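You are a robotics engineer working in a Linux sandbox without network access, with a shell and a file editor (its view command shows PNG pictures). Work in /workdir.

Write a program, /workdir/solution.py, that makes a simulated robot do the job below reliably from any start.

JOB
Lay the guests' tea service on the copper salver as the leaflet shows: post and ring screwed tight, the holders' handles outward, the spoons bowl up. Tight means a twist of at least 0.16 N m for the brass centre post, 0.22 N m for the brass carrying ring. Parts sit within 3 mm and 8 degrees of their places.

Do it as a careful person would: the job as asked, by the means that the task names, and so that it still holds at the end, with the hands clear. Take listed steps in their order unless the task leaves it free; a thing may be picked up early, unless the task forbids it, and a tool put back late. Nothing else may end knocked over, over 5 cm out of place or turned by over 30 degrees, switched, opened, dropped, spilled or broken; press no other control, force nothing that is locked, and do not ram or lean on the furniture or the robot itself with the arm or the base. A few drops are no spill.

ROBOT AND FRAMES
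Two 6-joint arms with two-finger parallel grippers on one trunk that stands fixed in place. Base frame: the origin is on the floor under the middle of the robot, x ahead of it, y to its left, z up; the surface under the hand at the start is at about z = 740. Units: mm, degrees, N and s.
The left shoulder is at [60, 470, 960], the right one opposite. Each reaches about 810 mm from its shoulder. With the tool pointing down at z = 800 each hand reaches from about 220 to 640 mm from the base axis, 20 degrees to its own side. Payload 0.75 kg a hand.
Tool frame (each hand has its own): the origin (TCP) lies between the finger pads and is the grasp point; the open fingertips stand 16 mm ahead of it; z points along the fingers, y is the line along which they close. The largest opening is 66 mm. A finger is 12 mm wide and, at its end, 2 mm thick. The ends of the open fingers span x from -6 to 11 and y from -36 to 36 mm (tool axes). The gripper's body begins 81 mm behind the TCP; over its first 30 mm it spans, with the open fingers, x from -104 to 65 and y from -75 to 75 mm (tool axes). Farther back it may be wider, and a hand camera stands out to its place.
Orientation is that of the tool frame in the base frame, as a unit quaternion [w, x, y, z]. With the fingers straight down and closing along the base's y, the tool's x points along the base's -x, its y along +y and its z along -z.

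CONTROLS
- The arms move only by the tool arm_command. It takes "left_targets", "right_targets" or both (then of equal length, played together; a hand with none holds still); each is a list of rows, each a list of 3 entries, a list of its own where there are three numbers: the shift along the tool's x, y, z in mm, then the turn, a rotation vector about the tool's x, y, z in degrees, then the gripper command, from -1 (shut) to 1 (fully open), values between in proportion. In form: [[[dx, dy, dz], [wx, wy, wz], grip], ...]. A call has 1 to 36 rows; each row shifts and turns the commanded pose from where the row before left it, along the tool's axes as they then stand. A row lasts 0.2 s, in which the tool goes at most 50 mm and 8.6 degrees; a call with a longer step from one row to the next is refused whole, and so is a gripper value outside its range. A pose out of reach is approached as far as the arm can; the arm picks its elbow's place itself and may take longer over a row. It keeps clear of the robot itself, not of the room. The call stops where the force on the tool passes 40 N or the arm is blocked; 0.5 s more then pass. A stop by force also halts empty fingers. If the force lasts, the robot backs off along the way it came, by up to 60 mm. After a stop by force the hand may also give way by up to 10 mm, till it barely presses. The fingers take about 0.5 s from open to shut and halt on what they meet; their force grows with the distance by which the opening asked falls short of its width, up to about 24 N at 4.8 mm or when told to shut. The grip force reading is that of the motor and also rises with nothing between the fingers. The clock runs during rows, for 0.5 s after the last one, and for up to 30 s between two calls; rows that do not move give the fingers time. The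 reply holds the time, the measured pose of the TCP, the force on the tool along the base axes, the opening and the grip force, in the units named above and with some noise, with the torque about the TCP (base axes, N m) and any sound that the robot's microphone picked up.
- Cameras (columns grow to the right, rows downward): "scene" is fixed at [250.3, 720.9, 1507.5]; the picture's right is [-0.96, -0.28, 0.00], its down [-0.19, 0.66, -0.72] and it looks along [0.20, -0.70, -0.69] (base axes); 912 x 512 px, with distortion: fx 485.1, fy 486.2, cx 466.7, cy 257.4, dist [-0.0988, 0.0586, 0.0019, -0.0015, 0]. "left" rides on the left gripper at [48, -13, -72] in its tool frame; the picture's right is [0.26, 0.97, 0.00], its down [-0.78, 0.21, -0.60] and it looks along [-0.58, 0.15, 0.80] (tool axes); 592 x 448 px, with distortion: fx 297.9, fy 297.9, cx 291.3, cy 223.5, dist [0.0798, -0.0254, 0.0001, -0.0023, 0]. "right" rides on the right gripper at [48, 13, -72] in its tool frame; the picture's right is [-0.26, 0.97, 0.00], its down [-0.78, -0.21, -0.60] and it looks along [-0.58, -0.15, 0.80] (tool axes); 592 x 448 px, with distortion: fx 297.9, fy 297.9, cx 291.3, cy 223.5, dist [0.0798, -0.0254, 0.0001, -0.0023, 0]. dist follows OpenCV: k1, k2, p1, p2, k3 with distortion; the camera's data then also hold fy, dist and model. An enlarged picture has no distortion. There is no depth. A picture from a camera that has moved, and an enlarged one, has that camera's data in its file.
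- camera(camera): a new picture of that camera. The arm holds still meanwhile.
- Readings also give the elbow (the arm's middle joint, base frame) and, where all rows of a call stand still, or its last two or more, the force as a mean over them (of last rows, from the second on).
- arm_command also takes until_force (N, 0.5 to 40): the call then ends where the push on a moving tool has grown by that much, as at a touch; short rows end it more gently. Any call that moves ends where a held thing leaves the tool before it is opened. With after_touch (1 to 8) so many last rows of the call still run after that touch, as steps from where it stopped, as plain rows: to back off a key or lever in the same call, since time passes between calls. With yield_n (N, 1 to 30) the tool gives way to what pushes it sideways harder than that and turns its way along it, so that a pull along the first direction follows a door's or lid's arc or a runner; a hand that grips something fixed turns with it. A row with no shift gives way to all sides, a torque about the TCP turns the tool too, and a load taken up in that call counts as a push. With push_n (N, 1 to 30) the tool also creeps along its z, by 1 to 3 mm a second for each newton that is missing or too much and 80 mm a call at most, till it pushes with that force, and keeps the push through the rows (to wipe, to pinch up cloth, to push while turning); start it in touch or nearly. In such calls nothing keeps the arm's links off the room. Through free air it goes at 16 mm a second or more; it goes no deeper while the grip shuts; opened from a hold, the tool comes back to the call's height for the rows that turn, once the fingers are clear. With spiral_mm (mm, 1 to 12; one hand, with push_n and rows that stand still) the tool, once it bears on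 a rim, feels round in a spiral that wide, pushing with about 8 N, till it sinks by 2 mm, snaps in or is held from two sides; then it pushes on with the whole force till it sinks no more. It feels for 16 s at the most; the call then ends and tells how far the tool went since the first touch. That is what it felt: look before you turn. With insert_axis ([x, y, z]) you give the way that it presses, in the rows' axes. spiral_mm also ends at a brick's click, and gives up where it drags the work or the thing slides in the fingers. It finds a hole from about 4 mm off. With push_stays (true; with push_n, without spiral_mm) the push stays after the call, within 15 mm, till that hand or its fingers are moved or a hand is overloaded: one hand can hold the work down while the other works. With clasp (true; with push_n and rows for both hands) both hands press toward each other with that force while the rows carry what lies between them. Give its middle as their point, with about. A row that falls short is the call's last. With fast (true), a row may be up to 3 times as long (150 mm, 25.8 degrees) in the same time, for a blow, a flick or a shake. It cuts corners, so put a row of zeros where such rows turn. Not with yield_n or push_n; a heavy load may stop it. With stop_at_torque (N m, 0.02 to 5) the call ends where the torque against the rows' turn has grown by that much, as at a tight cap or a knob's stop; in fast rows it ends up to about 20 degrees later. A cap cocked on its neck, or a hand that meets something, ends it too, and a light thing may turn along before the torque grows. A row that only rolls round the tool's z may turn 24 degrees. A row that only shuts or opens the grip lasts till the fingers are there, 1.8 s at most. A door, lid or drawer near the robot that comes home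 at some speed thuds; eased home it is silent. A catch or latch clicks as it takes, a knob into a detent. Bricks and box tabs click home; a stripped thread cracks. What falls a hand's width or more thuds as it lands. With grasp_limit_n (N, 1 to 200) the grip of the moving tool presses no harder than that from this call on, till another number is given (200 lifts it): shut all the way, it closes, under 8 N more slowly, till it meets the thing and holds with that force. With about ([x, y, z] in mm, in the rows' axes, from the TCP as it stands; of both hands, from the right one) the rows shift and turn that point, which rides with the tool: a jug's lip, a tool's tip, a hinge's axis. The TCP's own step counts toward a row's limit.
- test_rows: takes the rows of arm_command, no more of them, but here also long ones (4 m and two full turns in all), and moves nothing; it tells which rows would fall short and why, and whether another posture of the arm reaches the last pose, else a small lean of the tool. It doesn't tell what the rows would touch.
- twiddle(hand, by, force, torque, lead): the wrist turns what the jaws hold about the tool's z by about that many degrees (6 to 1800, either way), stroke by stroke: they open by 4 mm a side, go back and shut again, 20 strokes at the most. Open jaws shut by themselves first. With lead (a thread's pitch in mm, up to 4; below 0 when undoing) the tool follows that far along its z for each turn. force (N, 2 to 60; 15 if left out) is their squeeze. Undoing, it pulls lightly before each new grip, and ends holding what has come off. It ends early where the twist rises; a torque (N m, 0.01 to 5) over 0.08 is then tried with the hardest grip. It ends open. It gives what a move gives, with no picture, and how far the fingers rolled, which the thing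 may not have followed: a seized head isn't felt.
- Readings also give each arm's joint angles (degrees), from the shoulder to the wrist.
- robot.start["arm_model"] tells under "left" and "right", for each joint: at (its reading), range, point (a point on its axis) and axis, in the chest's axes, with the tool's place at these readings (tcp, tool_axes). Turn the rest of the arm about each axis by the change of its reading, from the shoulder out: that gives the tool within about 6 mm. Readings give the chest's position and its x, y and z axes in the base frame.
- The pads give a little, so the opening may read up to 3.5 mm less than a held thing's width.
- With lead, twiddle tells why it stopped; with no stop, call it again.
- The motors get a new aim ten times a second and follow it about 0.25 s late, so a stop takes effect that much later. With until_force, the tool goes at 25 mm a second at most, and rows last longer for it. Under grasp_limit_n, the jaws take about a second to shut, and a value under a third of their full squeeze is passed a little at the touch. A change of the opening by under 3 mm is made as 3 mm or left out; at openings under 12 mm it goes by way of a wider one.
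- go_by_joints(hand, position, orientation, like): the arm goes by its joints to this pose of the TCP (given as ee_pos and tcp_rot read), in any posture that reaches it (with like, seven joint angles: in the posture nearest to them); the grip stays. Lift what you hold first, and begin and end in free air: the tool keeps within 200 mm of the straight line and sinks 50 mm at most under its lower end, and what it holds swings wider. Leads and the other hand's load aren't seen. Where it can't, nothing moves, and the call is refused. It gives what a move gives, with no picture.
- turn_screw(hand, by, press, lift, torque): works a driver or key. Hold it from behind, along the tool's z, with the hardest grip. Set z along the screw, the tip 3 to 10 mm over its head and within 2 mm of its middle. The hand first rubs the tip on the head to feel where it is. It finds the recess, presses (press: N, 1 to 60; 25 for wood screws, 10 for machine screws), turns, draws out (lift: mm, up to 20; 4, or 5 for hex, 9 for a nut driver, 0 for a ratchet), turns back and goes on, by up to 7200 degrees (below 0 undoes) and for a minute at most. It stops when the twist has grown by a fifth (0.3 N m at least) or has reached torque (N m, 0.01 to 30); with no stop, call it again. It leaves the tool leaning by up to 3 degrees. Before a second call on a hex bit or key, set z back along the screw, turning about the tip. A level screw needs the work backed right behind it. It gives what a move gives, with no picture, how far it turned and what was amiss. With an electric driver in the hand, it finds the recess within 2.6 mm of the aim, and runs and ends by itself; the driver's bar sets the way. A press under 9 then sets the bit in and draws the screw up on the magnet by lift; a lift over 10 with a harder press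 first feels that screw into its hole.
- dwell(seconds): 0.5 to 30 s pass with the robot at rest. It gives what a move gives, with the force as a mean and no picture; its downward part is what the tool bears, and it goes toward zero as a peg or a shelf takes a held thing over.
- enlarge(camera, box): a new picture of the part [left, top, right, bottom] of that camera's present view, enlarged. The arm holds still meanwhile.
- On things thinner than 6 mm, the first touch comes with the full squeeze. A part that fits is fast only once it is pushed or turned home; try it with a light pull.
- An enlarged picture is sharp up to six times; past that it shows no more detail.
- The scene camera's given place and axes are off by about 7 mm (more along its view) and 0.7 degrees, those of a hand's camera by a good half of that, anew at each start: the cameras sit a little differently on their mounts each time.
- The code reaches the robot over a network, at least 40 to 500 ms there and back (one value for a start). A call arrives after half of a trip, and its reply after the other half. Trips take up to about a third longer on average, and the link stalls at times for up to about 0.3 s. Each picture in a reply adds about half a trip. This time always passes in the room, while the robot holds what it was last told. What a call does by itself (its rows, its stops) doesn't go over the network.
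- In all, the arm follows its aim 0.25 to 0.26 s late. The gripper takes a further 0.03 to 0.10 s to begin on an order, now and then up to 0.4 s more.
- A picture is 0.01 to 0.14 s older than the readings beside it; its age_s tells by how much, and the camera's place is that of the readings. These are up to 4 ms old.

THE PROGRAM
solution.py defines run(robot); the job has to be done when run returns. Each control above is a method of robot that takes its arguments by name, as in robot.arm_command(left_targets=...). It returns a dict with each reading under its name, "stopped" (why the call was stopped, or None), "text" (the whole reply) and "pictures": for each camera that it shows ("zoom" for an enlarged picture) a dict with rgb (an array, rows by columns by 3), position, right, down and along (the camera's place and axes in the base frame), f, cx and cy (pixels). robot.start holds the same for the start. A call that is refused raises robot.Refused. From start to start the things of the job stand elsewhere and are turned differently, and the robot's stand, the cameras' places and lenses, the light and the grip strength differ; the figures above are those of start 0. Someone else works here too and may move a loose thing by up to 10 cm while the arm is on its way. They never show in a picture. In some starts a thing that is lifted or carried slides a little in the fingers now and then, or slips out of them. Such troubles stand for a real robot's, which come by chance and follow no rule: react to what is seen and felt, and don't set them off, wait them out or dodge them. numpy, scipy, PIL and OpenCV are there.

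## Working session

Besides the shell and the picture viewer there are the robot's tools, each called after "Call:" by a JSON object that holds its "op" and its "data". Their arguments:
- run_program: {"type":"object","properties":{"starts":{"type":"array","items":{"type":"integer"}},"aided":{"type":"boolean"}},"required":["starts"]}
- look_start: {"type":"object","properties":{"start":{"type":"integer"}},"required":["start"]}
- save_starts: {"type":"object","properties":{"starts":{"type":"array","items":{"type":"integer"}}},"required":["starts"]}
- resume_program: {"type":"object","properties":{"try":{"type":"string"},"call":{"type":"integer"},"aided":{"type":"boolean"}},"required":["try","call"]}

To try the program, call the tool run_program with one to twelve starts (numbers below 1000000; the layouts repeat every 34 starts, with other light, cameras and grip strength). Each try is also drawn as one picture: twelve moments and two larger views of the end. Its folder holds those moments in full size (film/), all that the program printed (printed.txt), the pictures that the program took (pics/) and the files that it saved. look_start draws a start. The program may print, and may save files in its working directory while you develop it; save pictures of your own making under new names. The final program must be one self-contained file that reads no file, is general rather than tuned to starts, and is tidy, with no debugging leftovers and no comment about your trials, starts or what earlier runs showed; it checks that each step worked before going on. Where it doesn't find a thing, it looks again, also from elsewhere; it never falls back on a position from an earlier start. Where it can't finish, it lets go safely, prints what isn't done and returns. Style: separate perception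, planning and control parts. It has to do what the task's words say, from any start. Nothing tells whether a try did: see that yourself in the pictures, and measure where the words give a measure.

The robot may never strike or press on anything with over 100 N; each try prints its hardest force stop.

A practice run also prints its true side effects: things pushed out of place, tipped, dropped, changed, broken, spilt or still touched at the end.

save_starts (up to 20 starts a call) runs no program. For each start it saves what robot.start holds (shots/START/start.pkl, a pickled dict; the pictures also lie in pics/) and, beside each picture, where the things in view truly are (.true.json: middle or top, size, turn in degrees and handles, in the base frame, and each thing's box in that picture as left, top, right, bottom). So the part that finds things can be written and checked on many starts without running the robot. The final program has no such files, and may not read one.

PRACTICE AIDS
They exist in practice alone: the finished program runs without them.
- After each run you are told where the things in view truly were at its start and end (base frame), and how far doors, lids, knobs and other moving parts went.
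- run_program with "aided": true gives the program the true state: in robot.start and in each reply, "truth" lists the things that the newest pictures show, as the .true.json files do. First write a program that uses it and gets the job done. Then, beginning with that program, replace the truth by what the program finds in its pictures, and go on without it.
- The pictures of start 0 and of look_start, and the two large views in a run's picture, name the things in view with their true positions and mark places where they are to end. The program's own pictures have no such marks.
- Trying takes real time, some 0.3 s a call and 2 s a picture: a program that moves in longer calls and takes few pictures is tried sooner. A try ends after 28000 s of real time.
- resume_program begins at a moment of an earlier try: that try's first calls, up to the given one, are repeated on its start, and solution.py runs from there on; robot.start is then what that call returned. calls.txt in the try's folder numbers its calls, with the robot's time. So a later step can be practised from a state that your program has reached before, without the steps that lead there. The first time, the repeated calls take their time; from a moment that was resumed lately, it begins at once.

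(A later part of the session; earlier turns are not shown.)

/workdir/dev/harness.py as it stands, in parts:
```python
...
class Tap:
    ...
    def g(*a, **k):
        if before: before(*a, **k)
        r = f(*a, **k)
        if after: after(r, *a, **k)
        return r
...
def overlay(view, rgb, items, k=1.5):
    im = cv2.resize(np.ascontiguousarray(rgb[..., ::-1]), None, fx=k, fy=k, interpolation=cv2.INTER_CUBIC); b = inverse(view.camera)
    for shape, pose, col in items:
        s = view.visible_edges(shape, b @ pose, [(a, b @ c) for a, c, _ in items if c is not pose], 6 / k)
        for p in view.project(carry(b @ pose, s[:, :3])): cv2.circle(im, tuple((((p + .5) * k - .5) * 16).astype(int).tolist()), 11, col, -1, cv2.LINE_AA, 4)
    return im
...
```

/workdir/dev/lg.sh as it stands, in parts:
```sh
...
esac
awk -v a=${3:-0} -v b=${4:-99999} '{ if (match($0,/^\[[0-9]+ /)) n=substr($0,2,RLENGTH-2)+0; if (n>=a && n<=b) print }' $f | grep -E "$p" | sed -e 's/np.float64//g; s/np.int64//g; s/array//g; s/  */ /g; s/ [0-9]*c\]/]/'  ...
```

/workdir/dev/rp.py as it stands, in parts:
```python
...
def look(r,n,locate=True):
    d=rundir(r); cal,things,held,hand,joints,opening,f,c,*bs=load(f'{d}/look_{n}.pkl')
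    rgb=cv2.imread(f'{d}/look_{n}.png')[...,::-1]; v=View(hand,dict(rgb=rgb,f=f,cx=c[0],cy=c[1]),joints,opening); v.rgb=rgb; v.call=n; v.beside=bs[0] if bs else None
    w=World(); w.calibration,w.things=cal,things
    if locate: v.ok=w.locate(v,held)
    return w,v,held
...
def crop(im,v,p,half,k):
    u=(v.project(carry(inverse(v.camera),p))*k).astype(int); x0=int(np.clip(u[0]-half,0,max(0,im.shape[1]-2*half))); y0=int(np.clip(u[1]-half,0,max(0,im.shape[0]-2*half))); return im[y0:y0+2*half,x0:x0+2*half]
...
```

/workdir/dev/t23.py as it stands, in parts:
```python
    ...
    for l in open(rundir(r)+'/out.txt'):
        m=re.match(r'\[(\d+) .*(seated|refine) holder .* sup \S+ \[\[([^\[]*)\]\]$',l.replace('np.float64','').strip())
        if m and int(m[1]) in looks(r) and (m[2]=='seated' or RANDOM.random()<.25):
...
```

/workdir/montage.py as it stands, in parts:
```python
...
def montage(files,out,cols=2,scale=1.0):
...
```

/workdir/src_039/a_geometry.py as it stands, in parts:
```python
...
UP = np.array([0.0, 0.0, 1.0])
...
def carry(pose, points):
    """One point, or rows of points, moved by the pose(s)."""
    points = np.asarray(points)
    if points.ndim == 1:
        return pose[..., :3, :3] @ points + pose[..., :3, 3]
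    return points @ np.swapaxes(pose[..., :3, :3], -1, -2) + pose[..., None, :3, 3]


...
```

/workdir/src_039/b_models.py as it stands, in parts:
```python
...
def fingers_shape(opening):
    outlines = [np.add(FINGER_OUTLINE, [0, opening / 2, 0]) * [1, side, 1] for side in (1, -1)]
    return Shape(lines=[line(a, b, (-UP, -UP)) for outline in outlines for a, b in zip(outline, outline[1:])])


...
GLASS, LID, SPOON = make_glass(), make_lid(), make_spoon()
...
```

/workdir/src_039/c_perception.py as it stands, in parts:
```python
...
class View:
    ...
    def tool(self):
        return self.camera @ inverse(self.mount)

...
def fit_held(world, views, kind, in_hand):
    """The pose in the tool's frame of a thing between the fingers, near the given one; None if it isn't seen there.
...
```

View /workdir/v/m.png

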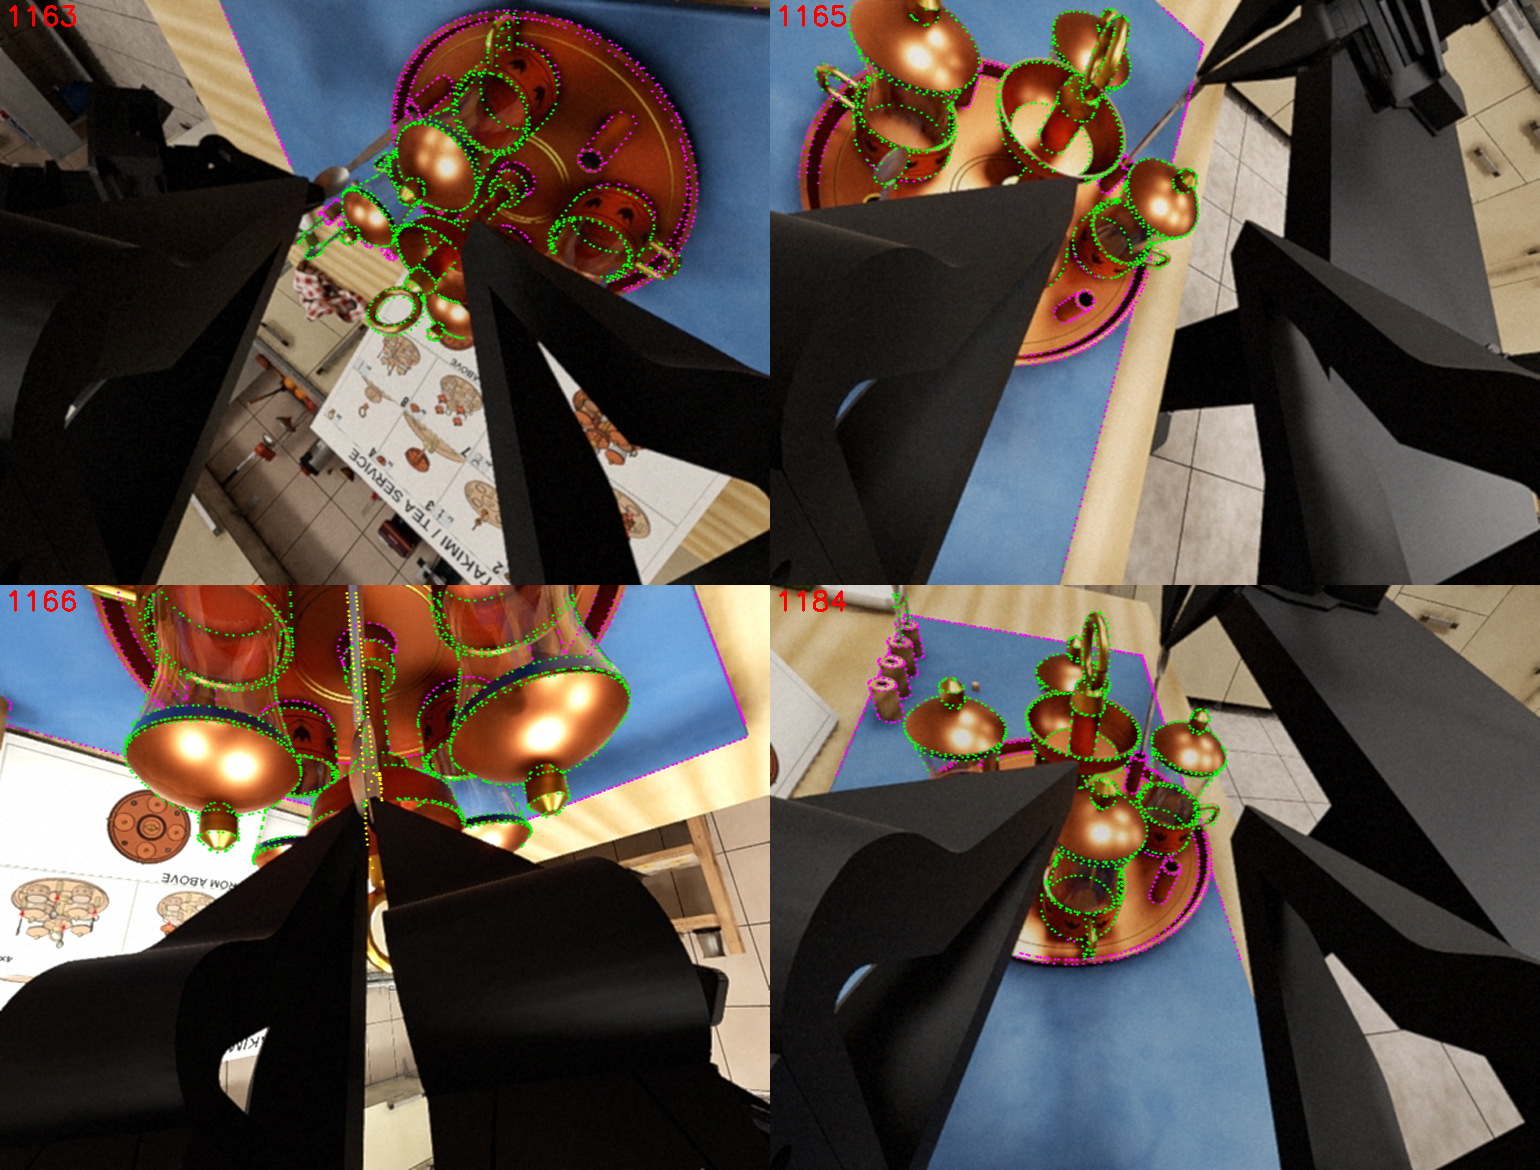

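```bash
cd /workdir/dev; cat > t87.py <<'EOF'
# python3 t87.py RUN OWN:WATCH1,WATCH2 ... : refit the held spoon and show crops
from rp import *
r=sys.argv[1]; ims=[]
for spec in sys.argv[2:]:
    own,ws=spec.split(':'); w,v,held=look(r,int(own)); vs=[v]+[look(r,int(n))[1] for n in ws.split(',') if n]
    ih=fit_held(w,vs,*held); print(own,'prior',held[1][:3,3],'fit',None if ih is None else ih[:3,3], 'gap',v.opening)
    pose=v.tool@(held[1] if ih is None else ih)
    for u in vs:
        for raw in (1,0):
            im=overlay(u,u.rgb,[] if raw else [(SPOON.shape,pose,(0,255,255)),(fingers_shape(v.opening),v.tool,(0,0,255))],3.5)
            c=crop(im,u,carry(pose,60*UP),230,3.5).copy(); cv2.putText(c,str(u.call),(5,25),0,.9,(0,0,255),2); ims.append(c)
montage(ims,'/workdir/v/m.png',int(os.environ.get('C',4)))
EOF
python3 t87.py 039_start68 1166:1163,1165 1185:1182,1184
```

```text
1166 prior [57.39  7.23 79.34] fit [58.64  7.27 82.81] gap 2.9
1185 prior [58.16  7.84 82.2 ] fit [61.03  7.53 81.87] gap 2.6
```

View /workdir/v/m.png

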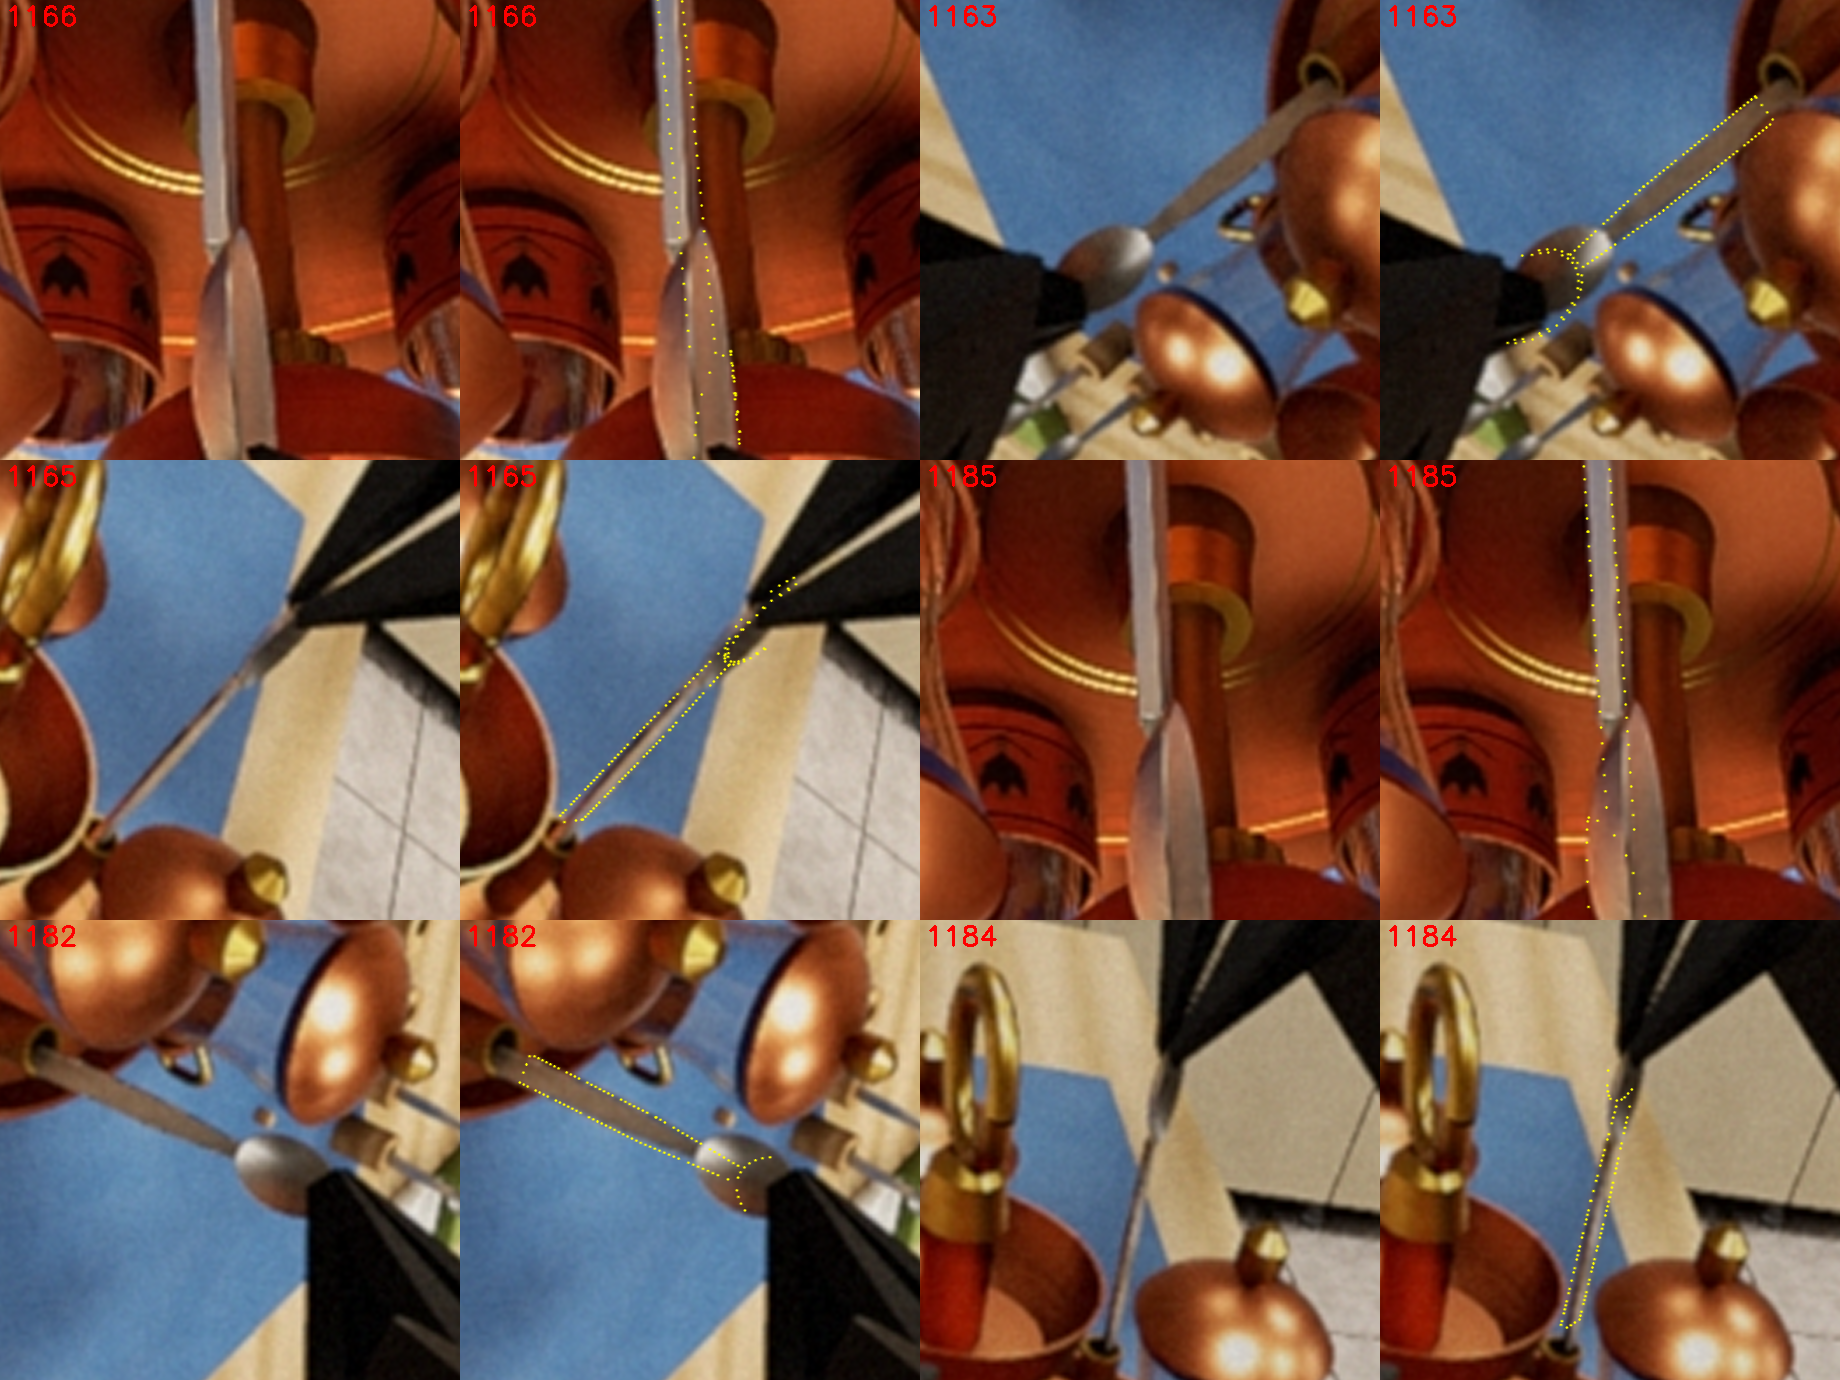

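```bash
cd /workdir; for s in 58 64 65 66 67; do echo "== $s"; awk '/FILL spoon/{f=1} f' runs/039_start$s/out.txt | grep -E "plan \(|grip 0|held spoon|LOWER|SETBACK|PLACE spoon" | sed -E 's/change \[[^]]*\]//; s/np.float64//; s/ +/ /g' | cut -c1-170; done | head -190
```

```text
== 58
[938 1553s 151c] plan ('spoon', '[676.7 -50.8 751.7] t3.9 y90', 'right', (11.1), array([448.78, 108.35, 756. ]))
[956 1589s 153c] grip 0 gap 16.8 4.1
[958 1591s 153c] SETBACK the fingers didn't close on the spoon
[960 1595s 153c] plan ('spoon', '[676.9 32.6 751.8] t3.8 y90', 'left', (5.3), None)
[978 1635s 156c] grip 0 gap 4.5 8.1
[987 1650s 156c] grip 0 gap 3.9 31.6
[988 1650s 156c] held spoon foot [74.1 -0.7 72. ] dfoot [-0. -1.2 -0. ] [677.5 30.6 794.5] t2.1 y-49 sup 0.76 pre 1.05 [81.] gap 3.9
[997 1676s 160c] held spoon foot [74.6 -0.3 69.6] dfoot [ 0.5 0.3 -2.4] [575. 251.4 810.7] t0.6 y77 sup 0.76 pre 1.08 [112. 46. 36.] gap 3.9
[1003 1687s 160c] LOWER short 0.4
[1012 1710s 165c] held spoon foot [74.2 -1.3 69.2] dfoot [-0.4 -1. -0.3] [573.3 247.1 754.7] t0.9 y76 sup 0.71 pre 0.94 [101. 31. 25.] gap 3.9
[1012 1710s 165c] LOWER beside False [-0.07 -0.74]
[1018 1718s 167c] PLACE spoon 0 off [ 1.1 1.8 -0.1] tilt 2.6 yaw -57
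[1018 1718s 169c] plan ('spoon', '[682.3 -50.8 753.3] t7.9 y6', 'right', (8.9), array([447.7, 108.3, 756. ]))
[1037 1764s 171c] grip 0 gap 16.5 5.2
[1039 1766s 171c] SETBACK the fingers didn't close on the spoon
[1041 1770s 172c] plan ('spoon', '[676.7 -8.7 751.7] t3.8 y90', 'right', (13.2), array([447.74, 108.35, 756. ]))
[1052 1793s 174c] grip 0 gap 4.5 8.2
[1060 1808s 174c] grip 0 gap 3.9 31.8
[1061 1808s 174c] held spoon foot [80.3 0.2 64. ] dfoot [0. 0.3 0. ] [681.9 -7.4 813.6] t2.7 y23 sup 0.66 pre 0.99 [103.] gap 3.9
[1069 1833s 179c] held spoon foot [80.7 0.2 61.6] dfoot [ 0.4 0. -2.4] [446.8 106.6 814.9] t3.9 y18 sup 0.79 pre 1.15 [96. 49. 61.] gap 3.9
[1075 1847s 183c] held spoon foot [80.9 0.2 61.4] dfoot [ 0.2 -0.1 -0.2] [448.1 107. 808.2] t0.5 y18 sup 0.75 pre 1.11 [95. 69. 53.] gap 3.9
[1086 1866s 183c] LOWER short -0.4
[1091 1875s 186c] held spoon foot [79.2 -4.2 62.3] dfoot [-1.7 -4.3 0.9] [452.5 106.3 756. ] t5.2 y22 sup 0.76 pre 1.09 [92. 26. 30.] gap 3.9
[1091 1875s 186c] LOWER beside False [2.16 0.47]
[1097 1883s 188c] PLACE spoon 2 off [-1.8 1.9 -0.3] tilt 4.5 yaw 65
[1097 1883s 189c] plan ('spoon', '[448.5 105.9 755.8] t4.5 y23', 'left', (2.2), None)
[1110 1923s 193c] grip 0 gap 4.5 8.3
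[1116 1933s 193c] grip 0 gap 3.9 32.1
[1117 1933s 195c] held spoon foot [54.7 -1.5 80.3] dfoot [ 0. -1.9 -0. ] [448.7 108.2 807.8] t0.7 y49 sup 0.87 pre 1.26 [108.] gap 3.9
[1128 1972s 201c] held spoon foot [56.7 -2.1 79.3] dfoot [ 1.9 -0.6 -1. ] [439.5 239.4 807.5] t0.4 y-73 sup 0.8 pre 1.19 [109. 46. 52.] gap 3.9
[1137 1990s 201c] LOWER short 0.7
[1142 2004s 208c] held spoon foot [57.7 -3.3 78.2] dfoot [ 1. -1.2 -1.1] [440.6 240.3 755.7] t1.3 y-72 sup 0.77 pre 1.08 [73. 22. 24.] gap 3.9
[1142 2004s 208c] LOWER beside False [0.14 0.46]
[1148 2013s 210c] PLACE spoon 1 off [-0.8 1.2 0.1] tilt 1.7 yaw 60
[1148 2013s 211c] plan ('spoon', '[674.7 -50.5 752.8] t1.0 y4', 'right', (12.1), array([448.16, 107.54, 756. ]))
[1157 2046s 212c] grip 0 gap 14.6 5.6
[1159 2047s 212c] SETBACK the fingers didn't close on the spoon
[1161 2051s 213c] plan ('spoon', '[678.8 -52.4 752.8] t7.1 y16', 'right', (10.4), array([448.25, 107.59, 756. ]))
[1174 2078s 215c] grip 0 gap 14.6 3.7
[1176 2080s 215c] SETBACK the fingers didn't close on the spoon
[1178 2084s 216c] plan ('spoon', '[676.4 -53.5 752.3] t6.4 y14', 'right', (11.3), array([448.22, 107.65, 756. ]))
[1190 2112s 217c] grip 0 gap 4.5 7.4
[1196 2121s 217c] grip 0 gap 3.9 32.1
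[1197 2121s 218c] held spoon NOT SEEN sup 0.46 pre 0.37 [22.] gap 3.9
[1205 2141s 221c] held spoon foot [-75.4 -1.3 56.9] dfoot [1.4 0.1 0.1] [449.7 108.8 809.7] t0.3 y34 sup 0.84 pre 1.15 [21. 47. 68.] gap 3.9
[1211 2154s 221c] LOWER short 0.8
[1216 2164s 226c] held spoon foot [-74.5 -2.2 58.2] dfoot [ 0.9 -0.9 1.3] [450.3 110.4 756. ] t1.3 y33 sup 0.74 pre 0.92 [21. 32. 43.] gap 3.9
[1216 2164s 226c] LOWER beside False [1.26 2.33]
[1222 2172s 228c] PLACE spoon 2 off [-2. 1.2 0. ] tilt 1.5 yaw 76
[1222 2172s 228c] plan ('spoon', '[448.8 108.6 756.1] t1.5 y34', 'left', (3.0), None)
[1235 2211s 232c] grip 0 gap 4.8 4.7
[1241 2219s 232c] grip 0 gap 4.8 4.2
[1242 2219s 232c] held spoon foot [27.6 -0.1 92.9] dfoot [ 0.1 -0.2 0. ] [449.1 110. 808.6] t0.3 y60 sup 0.87 pre 1.26 [115.] gap 4.8
[1250 2239s 235c] held spoon foot [29.6 -1. 92.9] dfoot [ 2. -0.9 0. ] [579.4 113.8 809.3] t1.1 y-11 sup 0.86 pre 1.25 [116. 41. 34.] gap 4.8
[1256 2250s 235c] LOWER short 0.5
[1261 2259s 237c] held spoon foot [31.1 -0.9 92.4] dfoot [ 1.5 0. -0.5] [581. 114.5 756.8] t0.9 y-14 sup 0.73 pre 1.05 [76. 21. 18.] gap 4.8
[1261 2259s 237c] LOWER beside False [ 0.26 -0.56]
[1267 2265s 238c] PLACE spoon 3 off [ 1.8 0.6 -0.2] tilt 2.1 yaw -63
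[1267 2265s 239c] plan ('spoon', '[677.1 -92.9 751.7] t3.9 y90', 'right', (2.3), None)
[1282 2301s 241c] grip 0 gap 4.5 8.5
[1288 2313s 241c] grip 0 gap 3.9 32.0
[1289 2313s 242c] held spoon NOT SEEN sup 0.75 pre 0.62 [26.] gap 3.9
[1298 2338s 246c] held spoon foot [-67.8 0. 63.7] dfoot [-1. 0.5 -1.2] [448.9 107.5 811.4] t0.5 y32 sup 0.84 pre 1.11 [25. 37. 51.] gap 3.9
[1308 2356s 246c] LOWER short 1.0
[1313 2365s 249c] held spoon foot [-66.1 1.7 65.4] dfoot [1.7 1.7 1.7] [451.6 110. 756.3] t1.7 y33 sup 0.78 pre 0.89 [24. 18. 26.] gap 3.9
[1313 2365s 249c] LOWER beside False [1.41 1.72]
[1319 2373s 251c] PLACE spoon 2 off [-2.4 1.1 -0.2] tilt 3.1 yaw 75
[1340 2428s 263c] PLACE spoon 0 off [ 1.7 1. -0.2] tilt 3.3 yaw -59
[1340 2428s 264c] PLACE spoon 1 off [-1.5 1.1 -0.2] tilt 2.7 yaw 61
[1340 2428s 265c] PLACE spoon 3 off [ 1.4 0.9 -0.2] tilt 2.7 yaw -60
[1340 2428s 265c] PLACE spoon 2 off [-2.3 0.7 -0.2] tilt 3.3 yaw 74
== 64
[766 1313s 125c] plan ('spoon', '[530.4 -66.8 751.7] t3.3 y93', 'left', (2.4), None)
[784 1356s 127c] grip 0 gap 4.4 7.5
[790 1368s 127c] grip 0 gap 4.1 29.1
[791 1368s 127c] held spoon foot [63.8 0.2 74.9] dfoot [-0. -0.2 0. ] [531.3 -66.1 803.9] t0.2 y120 sup 0.73 pre 1.01 [139.] gap 4.1
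[801 1395s 131c] held spoon foot [64.2 1.3 75.9] dfoot [0.4 1.1 1. ] [460. 133. 807.3] t2.0 y75 sup 0.82 pre 1.13 [142. 50. 39.] gap 4.1
[807 1407s 132c] LOWER short 1.3
[814 1422s 136c] held spoon foot [64.3 0.2 76.8] dfoot [ 0.1 -1.1 0.9] [459.2 134.6 755.2] t1.5 y73 sup 0.79 pre 1.02 [125. 31. 21.] gap 4.1
[814 1422s 136c] LOWER beside False [ 1.06 -0.77]
[820 1431s 138c] PLACE spoon 0 off [-2.9 -1. -0.2] tilt 2.6 yaw -64
[820 1431s 139c] plan ('spoon', '[ 529.8 -109.8 751.7] t3.2 y91', 'right', (3.1), None)
[835 1468s 141c] grip 0 gap 4.4 5.4
[841 1477s 141c] grip 0 gap 4.4 5.2
[842 1477s 141c] held spoon foot [41. -0.7 94.8] dfoot [ 0. -0. -0.] [ 529.6 -108.7 800.5] t0.1 y-97 sup 0.69 pre 1.06 [116.] gap 4.4
[850 1502s 145c] held spoon foot [41.8 0.5 95.3] dfoot [0.8 1.2 0.5] [324.4 138.9 807.7] t1.3 y42 sup 0.8 pre 1.21 [102. 59. 47.] gap 4.4
[860 1519s 146c] LOWER short -0.9
[865 1532s 149c] held spoon foot [44.6 0.7 94.1] dfoot [ 2.9 0.2 -1.2] [324.4 135.9 757.4] t1.5 y42 sup 0.68 pre 0.99 [71. 35. 32.] gap 4.4
[865 1532s 149c] LOWER beside False [-0.5 -0.53]
[871 1540s 152c] PLACE spoon 1 off [ 2. -2. 0.] tilt 2.6 yaw -178
[871 1540s 152c] plan ('spoon', '[ 529.6 -193.5 751.6] t3.3 y90', 'right', (1.6), None)
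[883 1574s 154c] grip 0 gap 4.8 6.5
[889 1583s 154c] grip 0 gap 4.1 29.4
[890 1583s 155c] held spoon NOT SEEN sup 0.57 pre 0.46 [32.] gap 4.1
[899 1609s 157c] held spoon foot [-27.8 -0.7 94.2] dfoot [-0.4 -0.4 2.9] [456.7 4.1 810.4] t0.5 y104 sup 0.8 pre 1.07 [22. 53. 50.] gap 4.1
[909 1625s 157c] LOWER short 0.9
[915 1642s 160c] held spoon foot [-28.2 -0.3 95.2] dfoot [-0.4 0.4 0.9] [456.7 2.2 755.6] t0.3 y103 sup 0.81 pre 0.91 [22. 30. 27.] gap 4.1
[915 1642s 160c] LOWER beside False [0.91 0.57]
[921 1649s 161c] PLACE spoon 3 off [-2.4 1.6 -0.2] tilt 3.4 yaw 58
[921 1649s 162c] plan ('spoon', '[ 529.3 -151.7 751.5] t3.3 y88', 'right', (1.1), None)
[932 1677s 164c] grip 0 gap 4.4 7.0
[938 1688s 164c] grip 0 gap 3.7 28.8
[939 1688s 164c] held spoon foot [ 2.9 -2.7 95. ] dfoot [-0. -2.5 -0. ] [ 531.6 -153.4 806. ] t2.3 y-89 sup 0.72 pre 1.04 [105.] gap 3.7
[947 1712s 168c] held spoon foot [ 3.5 -4.2 94.4] dfoot [ 0.6 -1.5 -0.5] [324. 4.5 808.9] t1.1 y171 sup 0.75 pre 1.11 [102. 44. 26.] gap 3.7
[951 1719s 171c] held spoon foot [ 1.4 -4.5 94.1] dfoot [-2.1 -0.2 -0.4] [326.4 4. 809.8] t2.1 y-17 sup 0.82 pre 1.18 [98. 36.] gap 3.7
[964 1742s 171c] LOWER short 0.8
[969 1752s 175c] held spoon foot [-0.5 -5.4 94.4] dfoot [-1.9 -1. 0.3] [325.1 3.7 756.9] t1.8 y-20 sup 0.8 pre 1.06 [71. 15. 14.] gap 3.7
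[969 1752s 175c] LOWER beside False [ 0.87 -0.4 ]
[975 1759s 177c] PLACE spoon 2 off [-2.2 0.1 -0. ] tilt 0.9 yaw 29
[997 1817s 196c] PLACE spoon 0 off [-2.5 -1.2 -0.2] tilt 2.9 yaw -63
[997 1817s 197c] PLACE spoon 1 off [ 0.5 -2.5 0.2] tilt 1.5 yaw -169
[997 1817s 198c] PLACE spoon 3 off [-2.4 1.4 -0.4] tilt 3.5 yaw 59
[997 1817s 199c] PLACE spoon 2 off [-1.2 1. -0.2] tilt 0.3 yaw 37
== 65
[792 1203s 126c] plan ('spoon', '[584.8 -5.9 751.8] t3.8 y91', 'left', (3.1), None)
[811 1241s 128c] grip 0 gap 4.5 8.1
[817 1252s 128c] grip 0 gap 4.5 7.5
[818 1252s 129c] held spoon foot [63.6 -0.7 78.3] dfoot [-0. -0.8 0. ] [587.4 -6.1 800.2] t3.0 y106 sup 0.8 pre 1.15 [123.] gap 4.5
[826 1273s 134c] held spoon foot [64.9 0.3 77.8] dfoot [ 1.3 1. -0.4] [509.9 238.6 808.2] t2.6 y73 sup 0.76 pre 1.13 [126. 41. 42.] gap 4.5
[836 1290s 134c] LOWER short -0.4
[844 1306s 138c] held spoon foot [65.1 -1. 79.5] dfoot [ 0.2 -1.3 1.7] [510.3 236.1 753.6] t1.5 y76 sup 0.73 pre 1.01 [102. 21. 24.] gap 4.5
[844 1306s 138c] LOWER beside False [ 3.22 -0.84]
[850 1312s 141c] PLACE spoon 0 off [-3.1 -1. -0.3] tilt 3.1 yaw -59
[850 1312s 142c] plan ('spoon', '[585. 36.2 751.8] t3.9 y93', 'left', (2.0), None)
[873 1355s 143c] grip 0 gap 4.5 7.7
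[879 1365s 143c] grip 0 gap 4.5 7.5
[880 1365s 144c] held spoon foot [49. 0.6 86.4] dfoot [-0.1 -0.2 -0. ] [590.3 36.9 802.1] t3.5 y106 sup 0.83 pre 1.21 [139.] gap 4.5
[890 1397s 149c] held spoon foot [51.6 1.1 84.8] dfoot [ 2.6 0.5 -1.6] [377.8 238.8 809.5] t2.0 y105 sup 0.75 pre 1.13 [139. 49. 38.] gap 4.5
[901 1416s 149c] LOWER short -2.0
[906 1428s 154c] held spoon foot [53. 0.2 83.3] dfoot [ 1.4 -1. -1.5] [376.4 237.3 754.7] t1.7 y-70 sup 0.69 pre 0.93 [79. 22. 23.] gap 4.5
[906 1428s 154c] LOWER beside False [1.9 0.05]
[912 1436s 156c] PLACE spoon 1 off [ 2.3 -1.6 -0.2] tilt 4.0 yaw -119
[912 1436s 157c] plan ('spoon', '[584.8 -47.5 751.9] t3.8 y92', 'right', (5.6), None)
[924 1470s 161c] grip 0 gap 4.4 8.4
[930 1479s 161c] grip 0 gap 3.8 33.1
[931 1479s 162c] held spoon foot [89.5 1.3 45.8] dfoot [ 0. 1. -0.] [583. -46.7 805.7] t0.9 y91 sup 0.69 pre 0.99 [91.] gap 3.8
[939 1497s 167c] held spoon foot [90.6 1.5 44.5] dfoot [ 1.1 0.3 -1.3] [509.7 102.4 811.6] t1.1 y92 sup 0.68 pre 1.01 [93. 47. 59.] gap 3.8
[948 1512s 167c] LOWER short 0.7
[957 1537s 173c] held spoon foot [90.5 1. 45.4] dfoot [-0.1 -0.6 0.9] [510.6 102.2 755. ] t0.9 y89 sup 0.64 pre 0.9 [90. 21. 34.] gap 3.8
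[957 1537s 173c] LOWER beside False [ 2.47 -0.9 ]
[963 1548s 177c] PLACE spoon 3 off [ 1.8 -1.4 -0.2] tilt 1.1 yaw 43
[963 1548s 178c] plan ('spoon', '[586. -89.7 751.9] t3.8 y92', 'right', (1.6), None)
[973 1576s 180c] grip 0 gap 4.5 5.0
[979 1588s 180c] grip 0 gap 4.5 4.9
[980 1588s 180c] held spoon NOT SEEN sup 0.62 pre 0.63 [33.] gap 4.5
[989 1612s 185c] held spoon foot [-54.4 -0.3 75.3] dfoot [-0.8 -0.7 1.2] [374.1 102.5 809.1] t1.0 y15 sup 0.74 pre 1.02 [29. 37. 37.] gap 4.5
[1000 1629s 185c] LOWER short 1.0
[1005 1642s 190c] held spoon foot [-53.5 -1.8 75.7] dfoot [ 0.9 -1.5 0.4] [377.4 105.2 755.7] t1.1 y14 sup 0.72 pre 0.86 [31. 22. 19.] gap 4.5
[1005 1642s 190c] LOWER beside False [1.58 2.83]
[1011 1650s 193c] PLACE spoon 2 off [-0.8 -0.1 -0. ] tilt 0.2 yaw 58
[1032 1706s 213c] PLACE spoon 0 off [-2.4 -1.3 -0.5] tilt 3.5 yaw -57
[1032 1706s 214c] PLACE spoon 1 off [ 2.9 -1.3 -0.3] tilt 4.2 yaw -121
[1032 1706s 215c] PLACE spoon 3 off [ 1.2 -0.5 -0.5] tilt 1.7 yaw 44
[1032 1706s 216c] PLACE spoon 2 off [-0.9 0.2 -0.4] tilt 0.6 yaw 58
== 66
[904 1462s 162c] plan ('spoon', '[582.1 -66.4 752.1] t3.6 y90', 'left', (5.8), None)
[921 1502s 165c] grip 0 gap 4.6 5.9
[928 1513s 165c] grip 0 gap 3.9 26.2
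[929 1513s 165c] held spoon foot [69.4 -0.1 71.2] dfoot [-0. 1. -0.] [581.7 -66.4 803.7] t4.6 y120 sup 0.68 pre 1.02 [108.] gap 3.9
[937 1536s 171c] held spoon foot [68.8 0.8 73.6] dfoot [-0.5 0.9 2.5] [512.2 132.7 807.1] t0.8 y76 sup 0.75 pre 1.07 [113. 43. 53.] gap 3.9
[943 1548s 171c] LOWER short -0.7
[948 1561s 177c] held spoon foot [69.1 1.2 73.4] dfoot [ 0.3 0.5 -0.2] [510.8 135.3 754. ] t1.6 y74 sup 0.75 pre 1.0 [100. 25. 21.] gap 3.9
[948 1561s 177c] LOWER beside False [ 0.13 -2.24]
[954 1569s 181c] PLACE spoon 0 off [-3. -2.3 -0.1] tilt 3.3 yaw -62
[954 1569s 182c] plan ('spoon', '[ 581.7 -108.2 752.1] t3.4 y91', 'right', (4.9), None)
[969 1608s 185c] grip 0 gap 4.4 6.8
[975 1617s 185c] grip 0 gap 3.9 26.0
[976 1617s 187c] held spoon foot [56.3 -0.1 85.9] dfoot [ 0. 0.1 -0. ] [ 582.1 -108.8 806.1] t0.5 y85 sup 0.64 pre 1.02 [110.] gap 3.9
[984 1639s 192c] held spoon foot [56.5 0.7 86.4] dfoot [0.1 0.8 0.4] [378.1 4.5 810.1] t1.2 y-166 sup 0.71 pre 1.1 [99. 37. 53.] gap 3.9
[993 1664s 198c] held spoon foot [55.9 0.8 87.2] dfoot [-0.5 0.1 0.9] [380.1 138.4 808.5] t0.3 y25 sup 0.69 pre 1.07 [89. 58. 60.] gap 3.9
[999 1678s 202c] held spoon foot [57.7 0.6 86.3] dfoot [ 1.7 -0.2 -0.9] [377.5 136.8 812. ] t2.0 y16 sup 0.76 pre 1.09 [90. 60. 63.] gap 3.9
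[1005 1690s 202c] LOWER short -1.2
[1010 1706s 208c] held spoon foot [54.2 2.1 88.4] dfoot [-3.5 1.5 2.1] [381. 139.3 755.9] t2.5 y-168 sup 0.58 pre 0.87 [83. 30. 28.] gap 3.9
[1010 1706s 208c] LOWER beside False [2.29 0.73]
[1016 1715s 212c] PLACE spoon 1 off [-0.5 -1.3 -0.2] tilt 0.4 yaw 154
[1016 1715s 213c] plan ('spoon', '[ 581.7 -149.7 751.6] t3.4 y92', 'right', (2.1), None)
[1027 1750s 216c] grip 0 gap 4.4 6.9
[1033 1760s 216c] grip 0 gap 3.9 25.7
[1034 1760s 218c] held spoon foot [72.6 -0.6 64.2] dfoot [ 0.1 -0.5 0. ] [ 579.8 -154.8 802.4] t0.3 y87 sup 0.65 pre 0.93 [94.] gap 3.9
[1044 1788s 223c] held spoon foot [70.2 -1.5 67.3] dfoot [-2.4 -0.9 3.1] [511. 6.6 812.3] t2.5 y103 sup 0.77 pre 1.14 [93. 35. 33.] gap 3.9
[1053 1802s 223c] LOWER short 2.7
[1058 1814s 228c] held spoon foot [70.1 -1.1 68.3] dfoot [-0.1 0.4 1. ] [509.5 5.6 755.5] t0.5 y106 sup 0.72 pre 0.99 [96. 26. 30.] gap 3.9
[1058 1814s 228c] LOWER beside False [0.76 2.49]
[1064 1823s 232c] PLACE spoon 3 off [-1.6 1.1 -0.2] tilt 2.9 yaw 57
[1064 1823s 233c] plan ('spoon', '[ 580.9 -191.8 751.5] t3.8 y88', 'right', (1.2), None)
[1073 1852s 234c] grip 0 gap 4.4 6.5
[1079 1864s 234c] grip 0 gap 3.9 25.7
[1080 1864s 235c] held spoon foot [ 2. 0.6 97.3] dfoot [0. 1.1 0. ] [ 581.6 -192.1 807.7] t2.1 y89 sup 0.79 pre 1.1 [117.] gap 3.9
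[1090 1902s 240c] held spoon foot [ 2.2 1.4 97.9] dfoot [0.2 0.7 0.6] [376.6 7.7 810.8] t0.8 y-88 sup 0.76 pre 1.12 [117. 41. 47.] gap 3.9
```

```bash
cd /workdir; awk -F'[][ ]' '($2>=938 && $2<=960) || ($2>=1018 && $2<=1041) || ($2>=1148 && $2<=1197)' runs/039_start58/out.txt | grep -E "plan \(|grip|seated|SETBACK" | sed -E 's/np.float64//; s/np.int64//; s/array//g; s/ +/ /g' | cut -c1-190; cd dev; cat t82.py
```

```text
[938 1553s 149c] seated lid [432.8 173.4 848.7] t0.5 y-43 moved [-0.4 -0.8 -0.7] sup 0.75 pre 1.16 [163.]
[938 1553s 151c] plan ('spoon', '[676.7 -50.8 751.7] t3.9 y90', 'right', (11.1), ([448.78, 108.35, 756. ]))
[938 1553s 151c] grip ((132), 'w', (4.8), ([659.78, -53.67, 846.56]), ([ 0.83, 0.21, -0.52]))
[942 1565s 152c] seated spoon [678. -51.9 752. ] t7.7 y-84 moved [ 1.3 -1.2 0.3] sup 0.69 pre 1.06 [67.]
[942 1565s 152c] grip ((59), 'w', (4.8), ([659.26, -52.47, 841.27]), ([ 0.88, 0.08, -0.46]))
[945 1570s 152c] seated spoon [678.8 -50.5 751.9] t5.8 y91 moved [ 0.8 1.4 -0.1] sup 0.66 pre 1.1 [108.]
[956 1589s 153c] grip 0 gap 16.8 4.1
[958 1591s 153c] grip 31.8 gap 31.9 0.0
[958 1591s 153c] SETBACK the fingers didn't close on the spoon
[960 1595s 153c] grip 40 gap 39.8 0.0
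[960 1595s 153c] plan ('spoon', '[676.9 32.6 751.8] t3.8 y90', 'left', (5.3), None)
[1018 1718s 167c] seated spoon [574.3 246.9 756. ] t2.6 y81 moved [-0.4 0.8 1.3] sup 0.77 pre 1.14 [108. 41.]
[1018 1718s 169c] plan ('spoon', '[682.3 -50.8 753.3] t7.9 y6', 'right', (8.9), ([447.7, 108.3, 756. ]))
[1021 1735s 169c] grip ((73), 'w', (4.8), ([661.27, -51.21, 852.1 ]), ([ 0.89, 0.08, -0.46]))
[1023 1741s 170c] seated spoon [676.3 -51.1 752. ] t0.8 y-86 moved [-6. -0.4 -1.3] sup 0.58 pre 0.87 [71.]
[1023 1741s 170c] grip ((108), 'w', (4.8), ([666.08, -50.94, 850.76]), ([ 0.93, 0.06, -0.36]))
[1026 1745s 170c] seated spoon [676.9 -50.9 752.3] t2.5 y-84 moved [0.5 0.2 0.4] sup 0.58 pre 0.9 [86.]
[1037 1764s 171c] grip 0 gap 16.5 5.2
[1039 1766s 171c] grip 31.8 gap 31.4 0.1
[1039 1766s 171c] SETBACK the fingers didn't close on the spoon
[1041 1770s 171c] grip 40 gap 39.5 0.0
[1041 1770s 172c] plan ('spoon', '[676.7 -8.7 751.7] t3.8 y90', 'right', (13.2), ([447.74, 108.35, 756. ]))
[1041 1770s 172c] grip ((73), 'w', (4.8), ([663.57, -12.39, 851.77]), ([ 0.75, 0.41, -0.52]))
[1148 2013s 210c] seated spoon [441.2 239.3 756.2] t1.7 y-72 moved [ 0.2 -0.6 0.4] sup 0.76 pre 1.11 [73. 49.]
[1148 2013s 211c] plan ('spoon', '[674.7 -50.5 752.8] t1.0 y4', 'right', (12.1), ([448.16, 107.54, 756. ]))
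[1150 2027s 211c] grip ((133), 'w', (4.8), ([662.09, -50.83, 847.52]), ([ 0.87, 0.06, -0.49]))
[1152 2034s 212c] seated spoon [677.8 -52. 752. ] t6.9 y76 moved [ 3. -1.5 -0.8] sup 0.7 pre 1.12 [97.]
[1152 2034s 212c] grip ((58), 'w', (4.8), ([660.71, -51.76, 842.17]), ([ 0.81, 0.2 , -0.56]))
[1155 2039s 212c] seated spoon [678.3 -52.1 752. ] t7.2 y77 moved [ 0.5 -0.2 0. ] sup 0.78 pre 1.18 [105.]
[1157 2046s 212c] grip 0 gap 14.6 5.6
[1159 2047s 212c] grip 31.8 gap 32.2 0.0
[1159 2047s 212c] SETBACK the fingers didn't close on the spoon
[1161 2051s 212c] grip 40 gap 40.3 0.1
[1161 2051s 213c] plan ('spoon', '[678.8 -52.4 752.8] t7.1 y16', 'right', (10.4), ([448.25, 107.59, 756. ]))
[1161 2051s 213c] grip ((2), 'w', (4.8), ([664.6 , -51.21, 847.93]), ([ 0.81, 0.2 , -0.55]))
[1163 2059s 214c] seated spoon [677.4 -52.3 751.9] t6.4 y74 moved [-1.4 0.1 -0.9] sup 0.65 pre 1.06 [115.]
[1163 2059s 214c] grip ((1), 'w', (4.8), ([664.15, -49.58, 846.87]), ([ 0.85, 0.17, -0.49]))
[1166 2064s 215c] seated spoon [677.5 -52.2 752.2] t7.3 y75 moved [0.2 0.2 0.4] sup 0.68 pre 1.07 [123.]
[1174 2078s 215c] grip 0 gap 14.6 3.7
[1176 2080s 215c] grip 31.8 gap 32.2 0.2
[1176 2080s 215c] SETBACK the fingers didn't close on the spoon
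[1178 2084s 215c] grip 40 gap 40.3 0.0
[1178 2084s 216c] plan ('spoon', '[676.4 -53.5 752.3] t6.4 y14', 'right', (11.3), ([448.22, 107.65, 756. ]))
[1178 2084s 216c] grip ((131), 'w', (4.8), ([656.17, -52.39, 847.46]), ([ 0.81, 0.16, -0.57]))
[1180 2092s 216c] seated spoon [677.3 -51.9 752. ] t4.6 y25 moved [ 0.8 1.6 -0.3] sup 0.79 pre 1.14 [70.]
[1180 2092s 216c] grip ((133), 'w', (4.8), ([662.34, -47.46, 846.26]), ([ 0.87, 0.12, -0.47]))
[1183 2097s 217c] seated spoon [676.5 -53. 752.1] t5.2 y25 moved [-0.7 -1.1 0.2] sup 0.76 pre 1.17 [107.]
[1190 2112s 217c] grip 0 gap 4.5 7.4
[1196 2121s 217c] grip 0 gap 3.9 32.1
from rp import *
ims=[]
for a in sys.argv[2:]:
    kind={k.name:k for k in KINDS}[sys.argv[1]]
    r,n=a.split(':'); w,v,held=look(r,int(n))
    t=min(w.of_kind(kind),key=lambda t:norm(carry(inverse(v.tool),t.middle)[:2]))
    old=t.pose; m=measure(w,[v],t); p=t.pose
    print(a,pstr(old),'->',pstr(p),round(support(m),2),round(presence(m),2))
    k=2; im=overlay(v,v.rgb,[(kind.shape,p,(0,255,0))],k); c=crop(im,v,t.middle,260,k).copy(); cv2.putText(c,a[-6:],(5,25),0,.8,(0,0,255),2); ims.append(c)
montage(ims,'/workdir/v/m.png',3)
```

```bash
cd /workdir; cat > dev/t88.py <<'EOF'
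import re,glob,sys
for d in sorted(glob.glob('/workdir/runs/0[34]*_*')):
    if int(d.split('/')[-1][:3])<int(sys.argv[1]): continue
    try: L=open(d+'/out.txt').read().split('\n')
    except: continue
    fill=None; g=None; ev=[]
    for i,l in enumerate(L):
        m=re.match(r'\[(\d+) (\d+)s',l)
        if 'FILL' in l: fill=l.split('FILL')[1].strip()
        if 'plan (' in l: kind=l.split("'")[1]
        if 'grip 0 gap' in l and (g is None or 'DRAWN' not in L[i+1]): g=(int(m.group(1)),int(m.group(2)))
        if '  ! ' in l and 'left the tool' in l or "SETBACK the" in l and "isn't between" in l: ev.append(f"{kind}@{m.group(1)}(+{int(m.group(1))-g[0]}c,+{int(m.group(2))-g[1]}s)")
    end=[l for l in L if 'Not done' in l or 'is laid' in l]
    print(d.split('/')[-1],ev,end[-1][:40] if end else None)
EOF
python3 dev/t88.py 31
```

```text
031_start3 [] None
032_start40 ['lid@1028(+3c,+4s)'] None
032_start41 ['dish@225(+3c,+5s)'] The service is laid.
032_start42 [] The service is laid.
032_start43 ['spoon@997(+4c,+6s)'] Not done: 1 x spoon
032_start44 ['lid@792(+4c,+7s)'] The service is laid.
032_start45 [] Not done: 1 x post, 1 x dish, 1 x ring, 
033_start24 [] The service is laid.
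033_start3 [] The service is laid.
033_start41 [] The service is laid.
033_start42 [] The service is laid.
033_start43 [] The service is laid.
034_start46 [] The service is laid.
034_start47 [] Not done: 1 x post, 1 x dish, 1 x ring, 
034_start48 ['lid@788(+1c,+1s)', 'lid@913(+5c,+13s)'] The service is laid.
034_start49 ['ring@290(+3c,+5s)'] The service is laid.
034_start50 ['spoon@944(+82c,+110s)'] The service is laid.
034_start51 ['lid@695(+3c,+5s)'] Not done: 1 x lid, 4 x spoon
035_start51 [] None
036_start52 ['holder@435(+3c,+3s)', 'spoon@928(+3c,+7s)'] The service is laid.
036_start53 [] The service is laid.
036_start54 [] Not done: 1 x holder
036_start55 [] The service is laid.
036_start56 [] Not done: 1 x holder
036_start57 [] The service is laid.
037_start56 [] None
038_start58 [] Not done: 1 x post, 1 x dish, 1 x ring, 
038_start59 ['spoon@936(+4c,+7s)'] Not done: 1 x spoon
038_start60 ['spoon@826(+33c,+70s)'] The service is laid.
038_start61 ['glass@684(+3c,+5s)'] The service is laid.
038_start62 [] Not done: 3 x spoon
038_start63 [] The service is laid.
039_start58 [] The service is laid.
039_start64 [] The service is laid.
039_start65 ['lid@652(+3c,+4s)'] The service is laid.
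039_start66 [] The service is laid.
039_start67 [] The service is laid.
039_start68 ['spoon@1274(+132c,+288s)'] Not done: 3 x spoon
```

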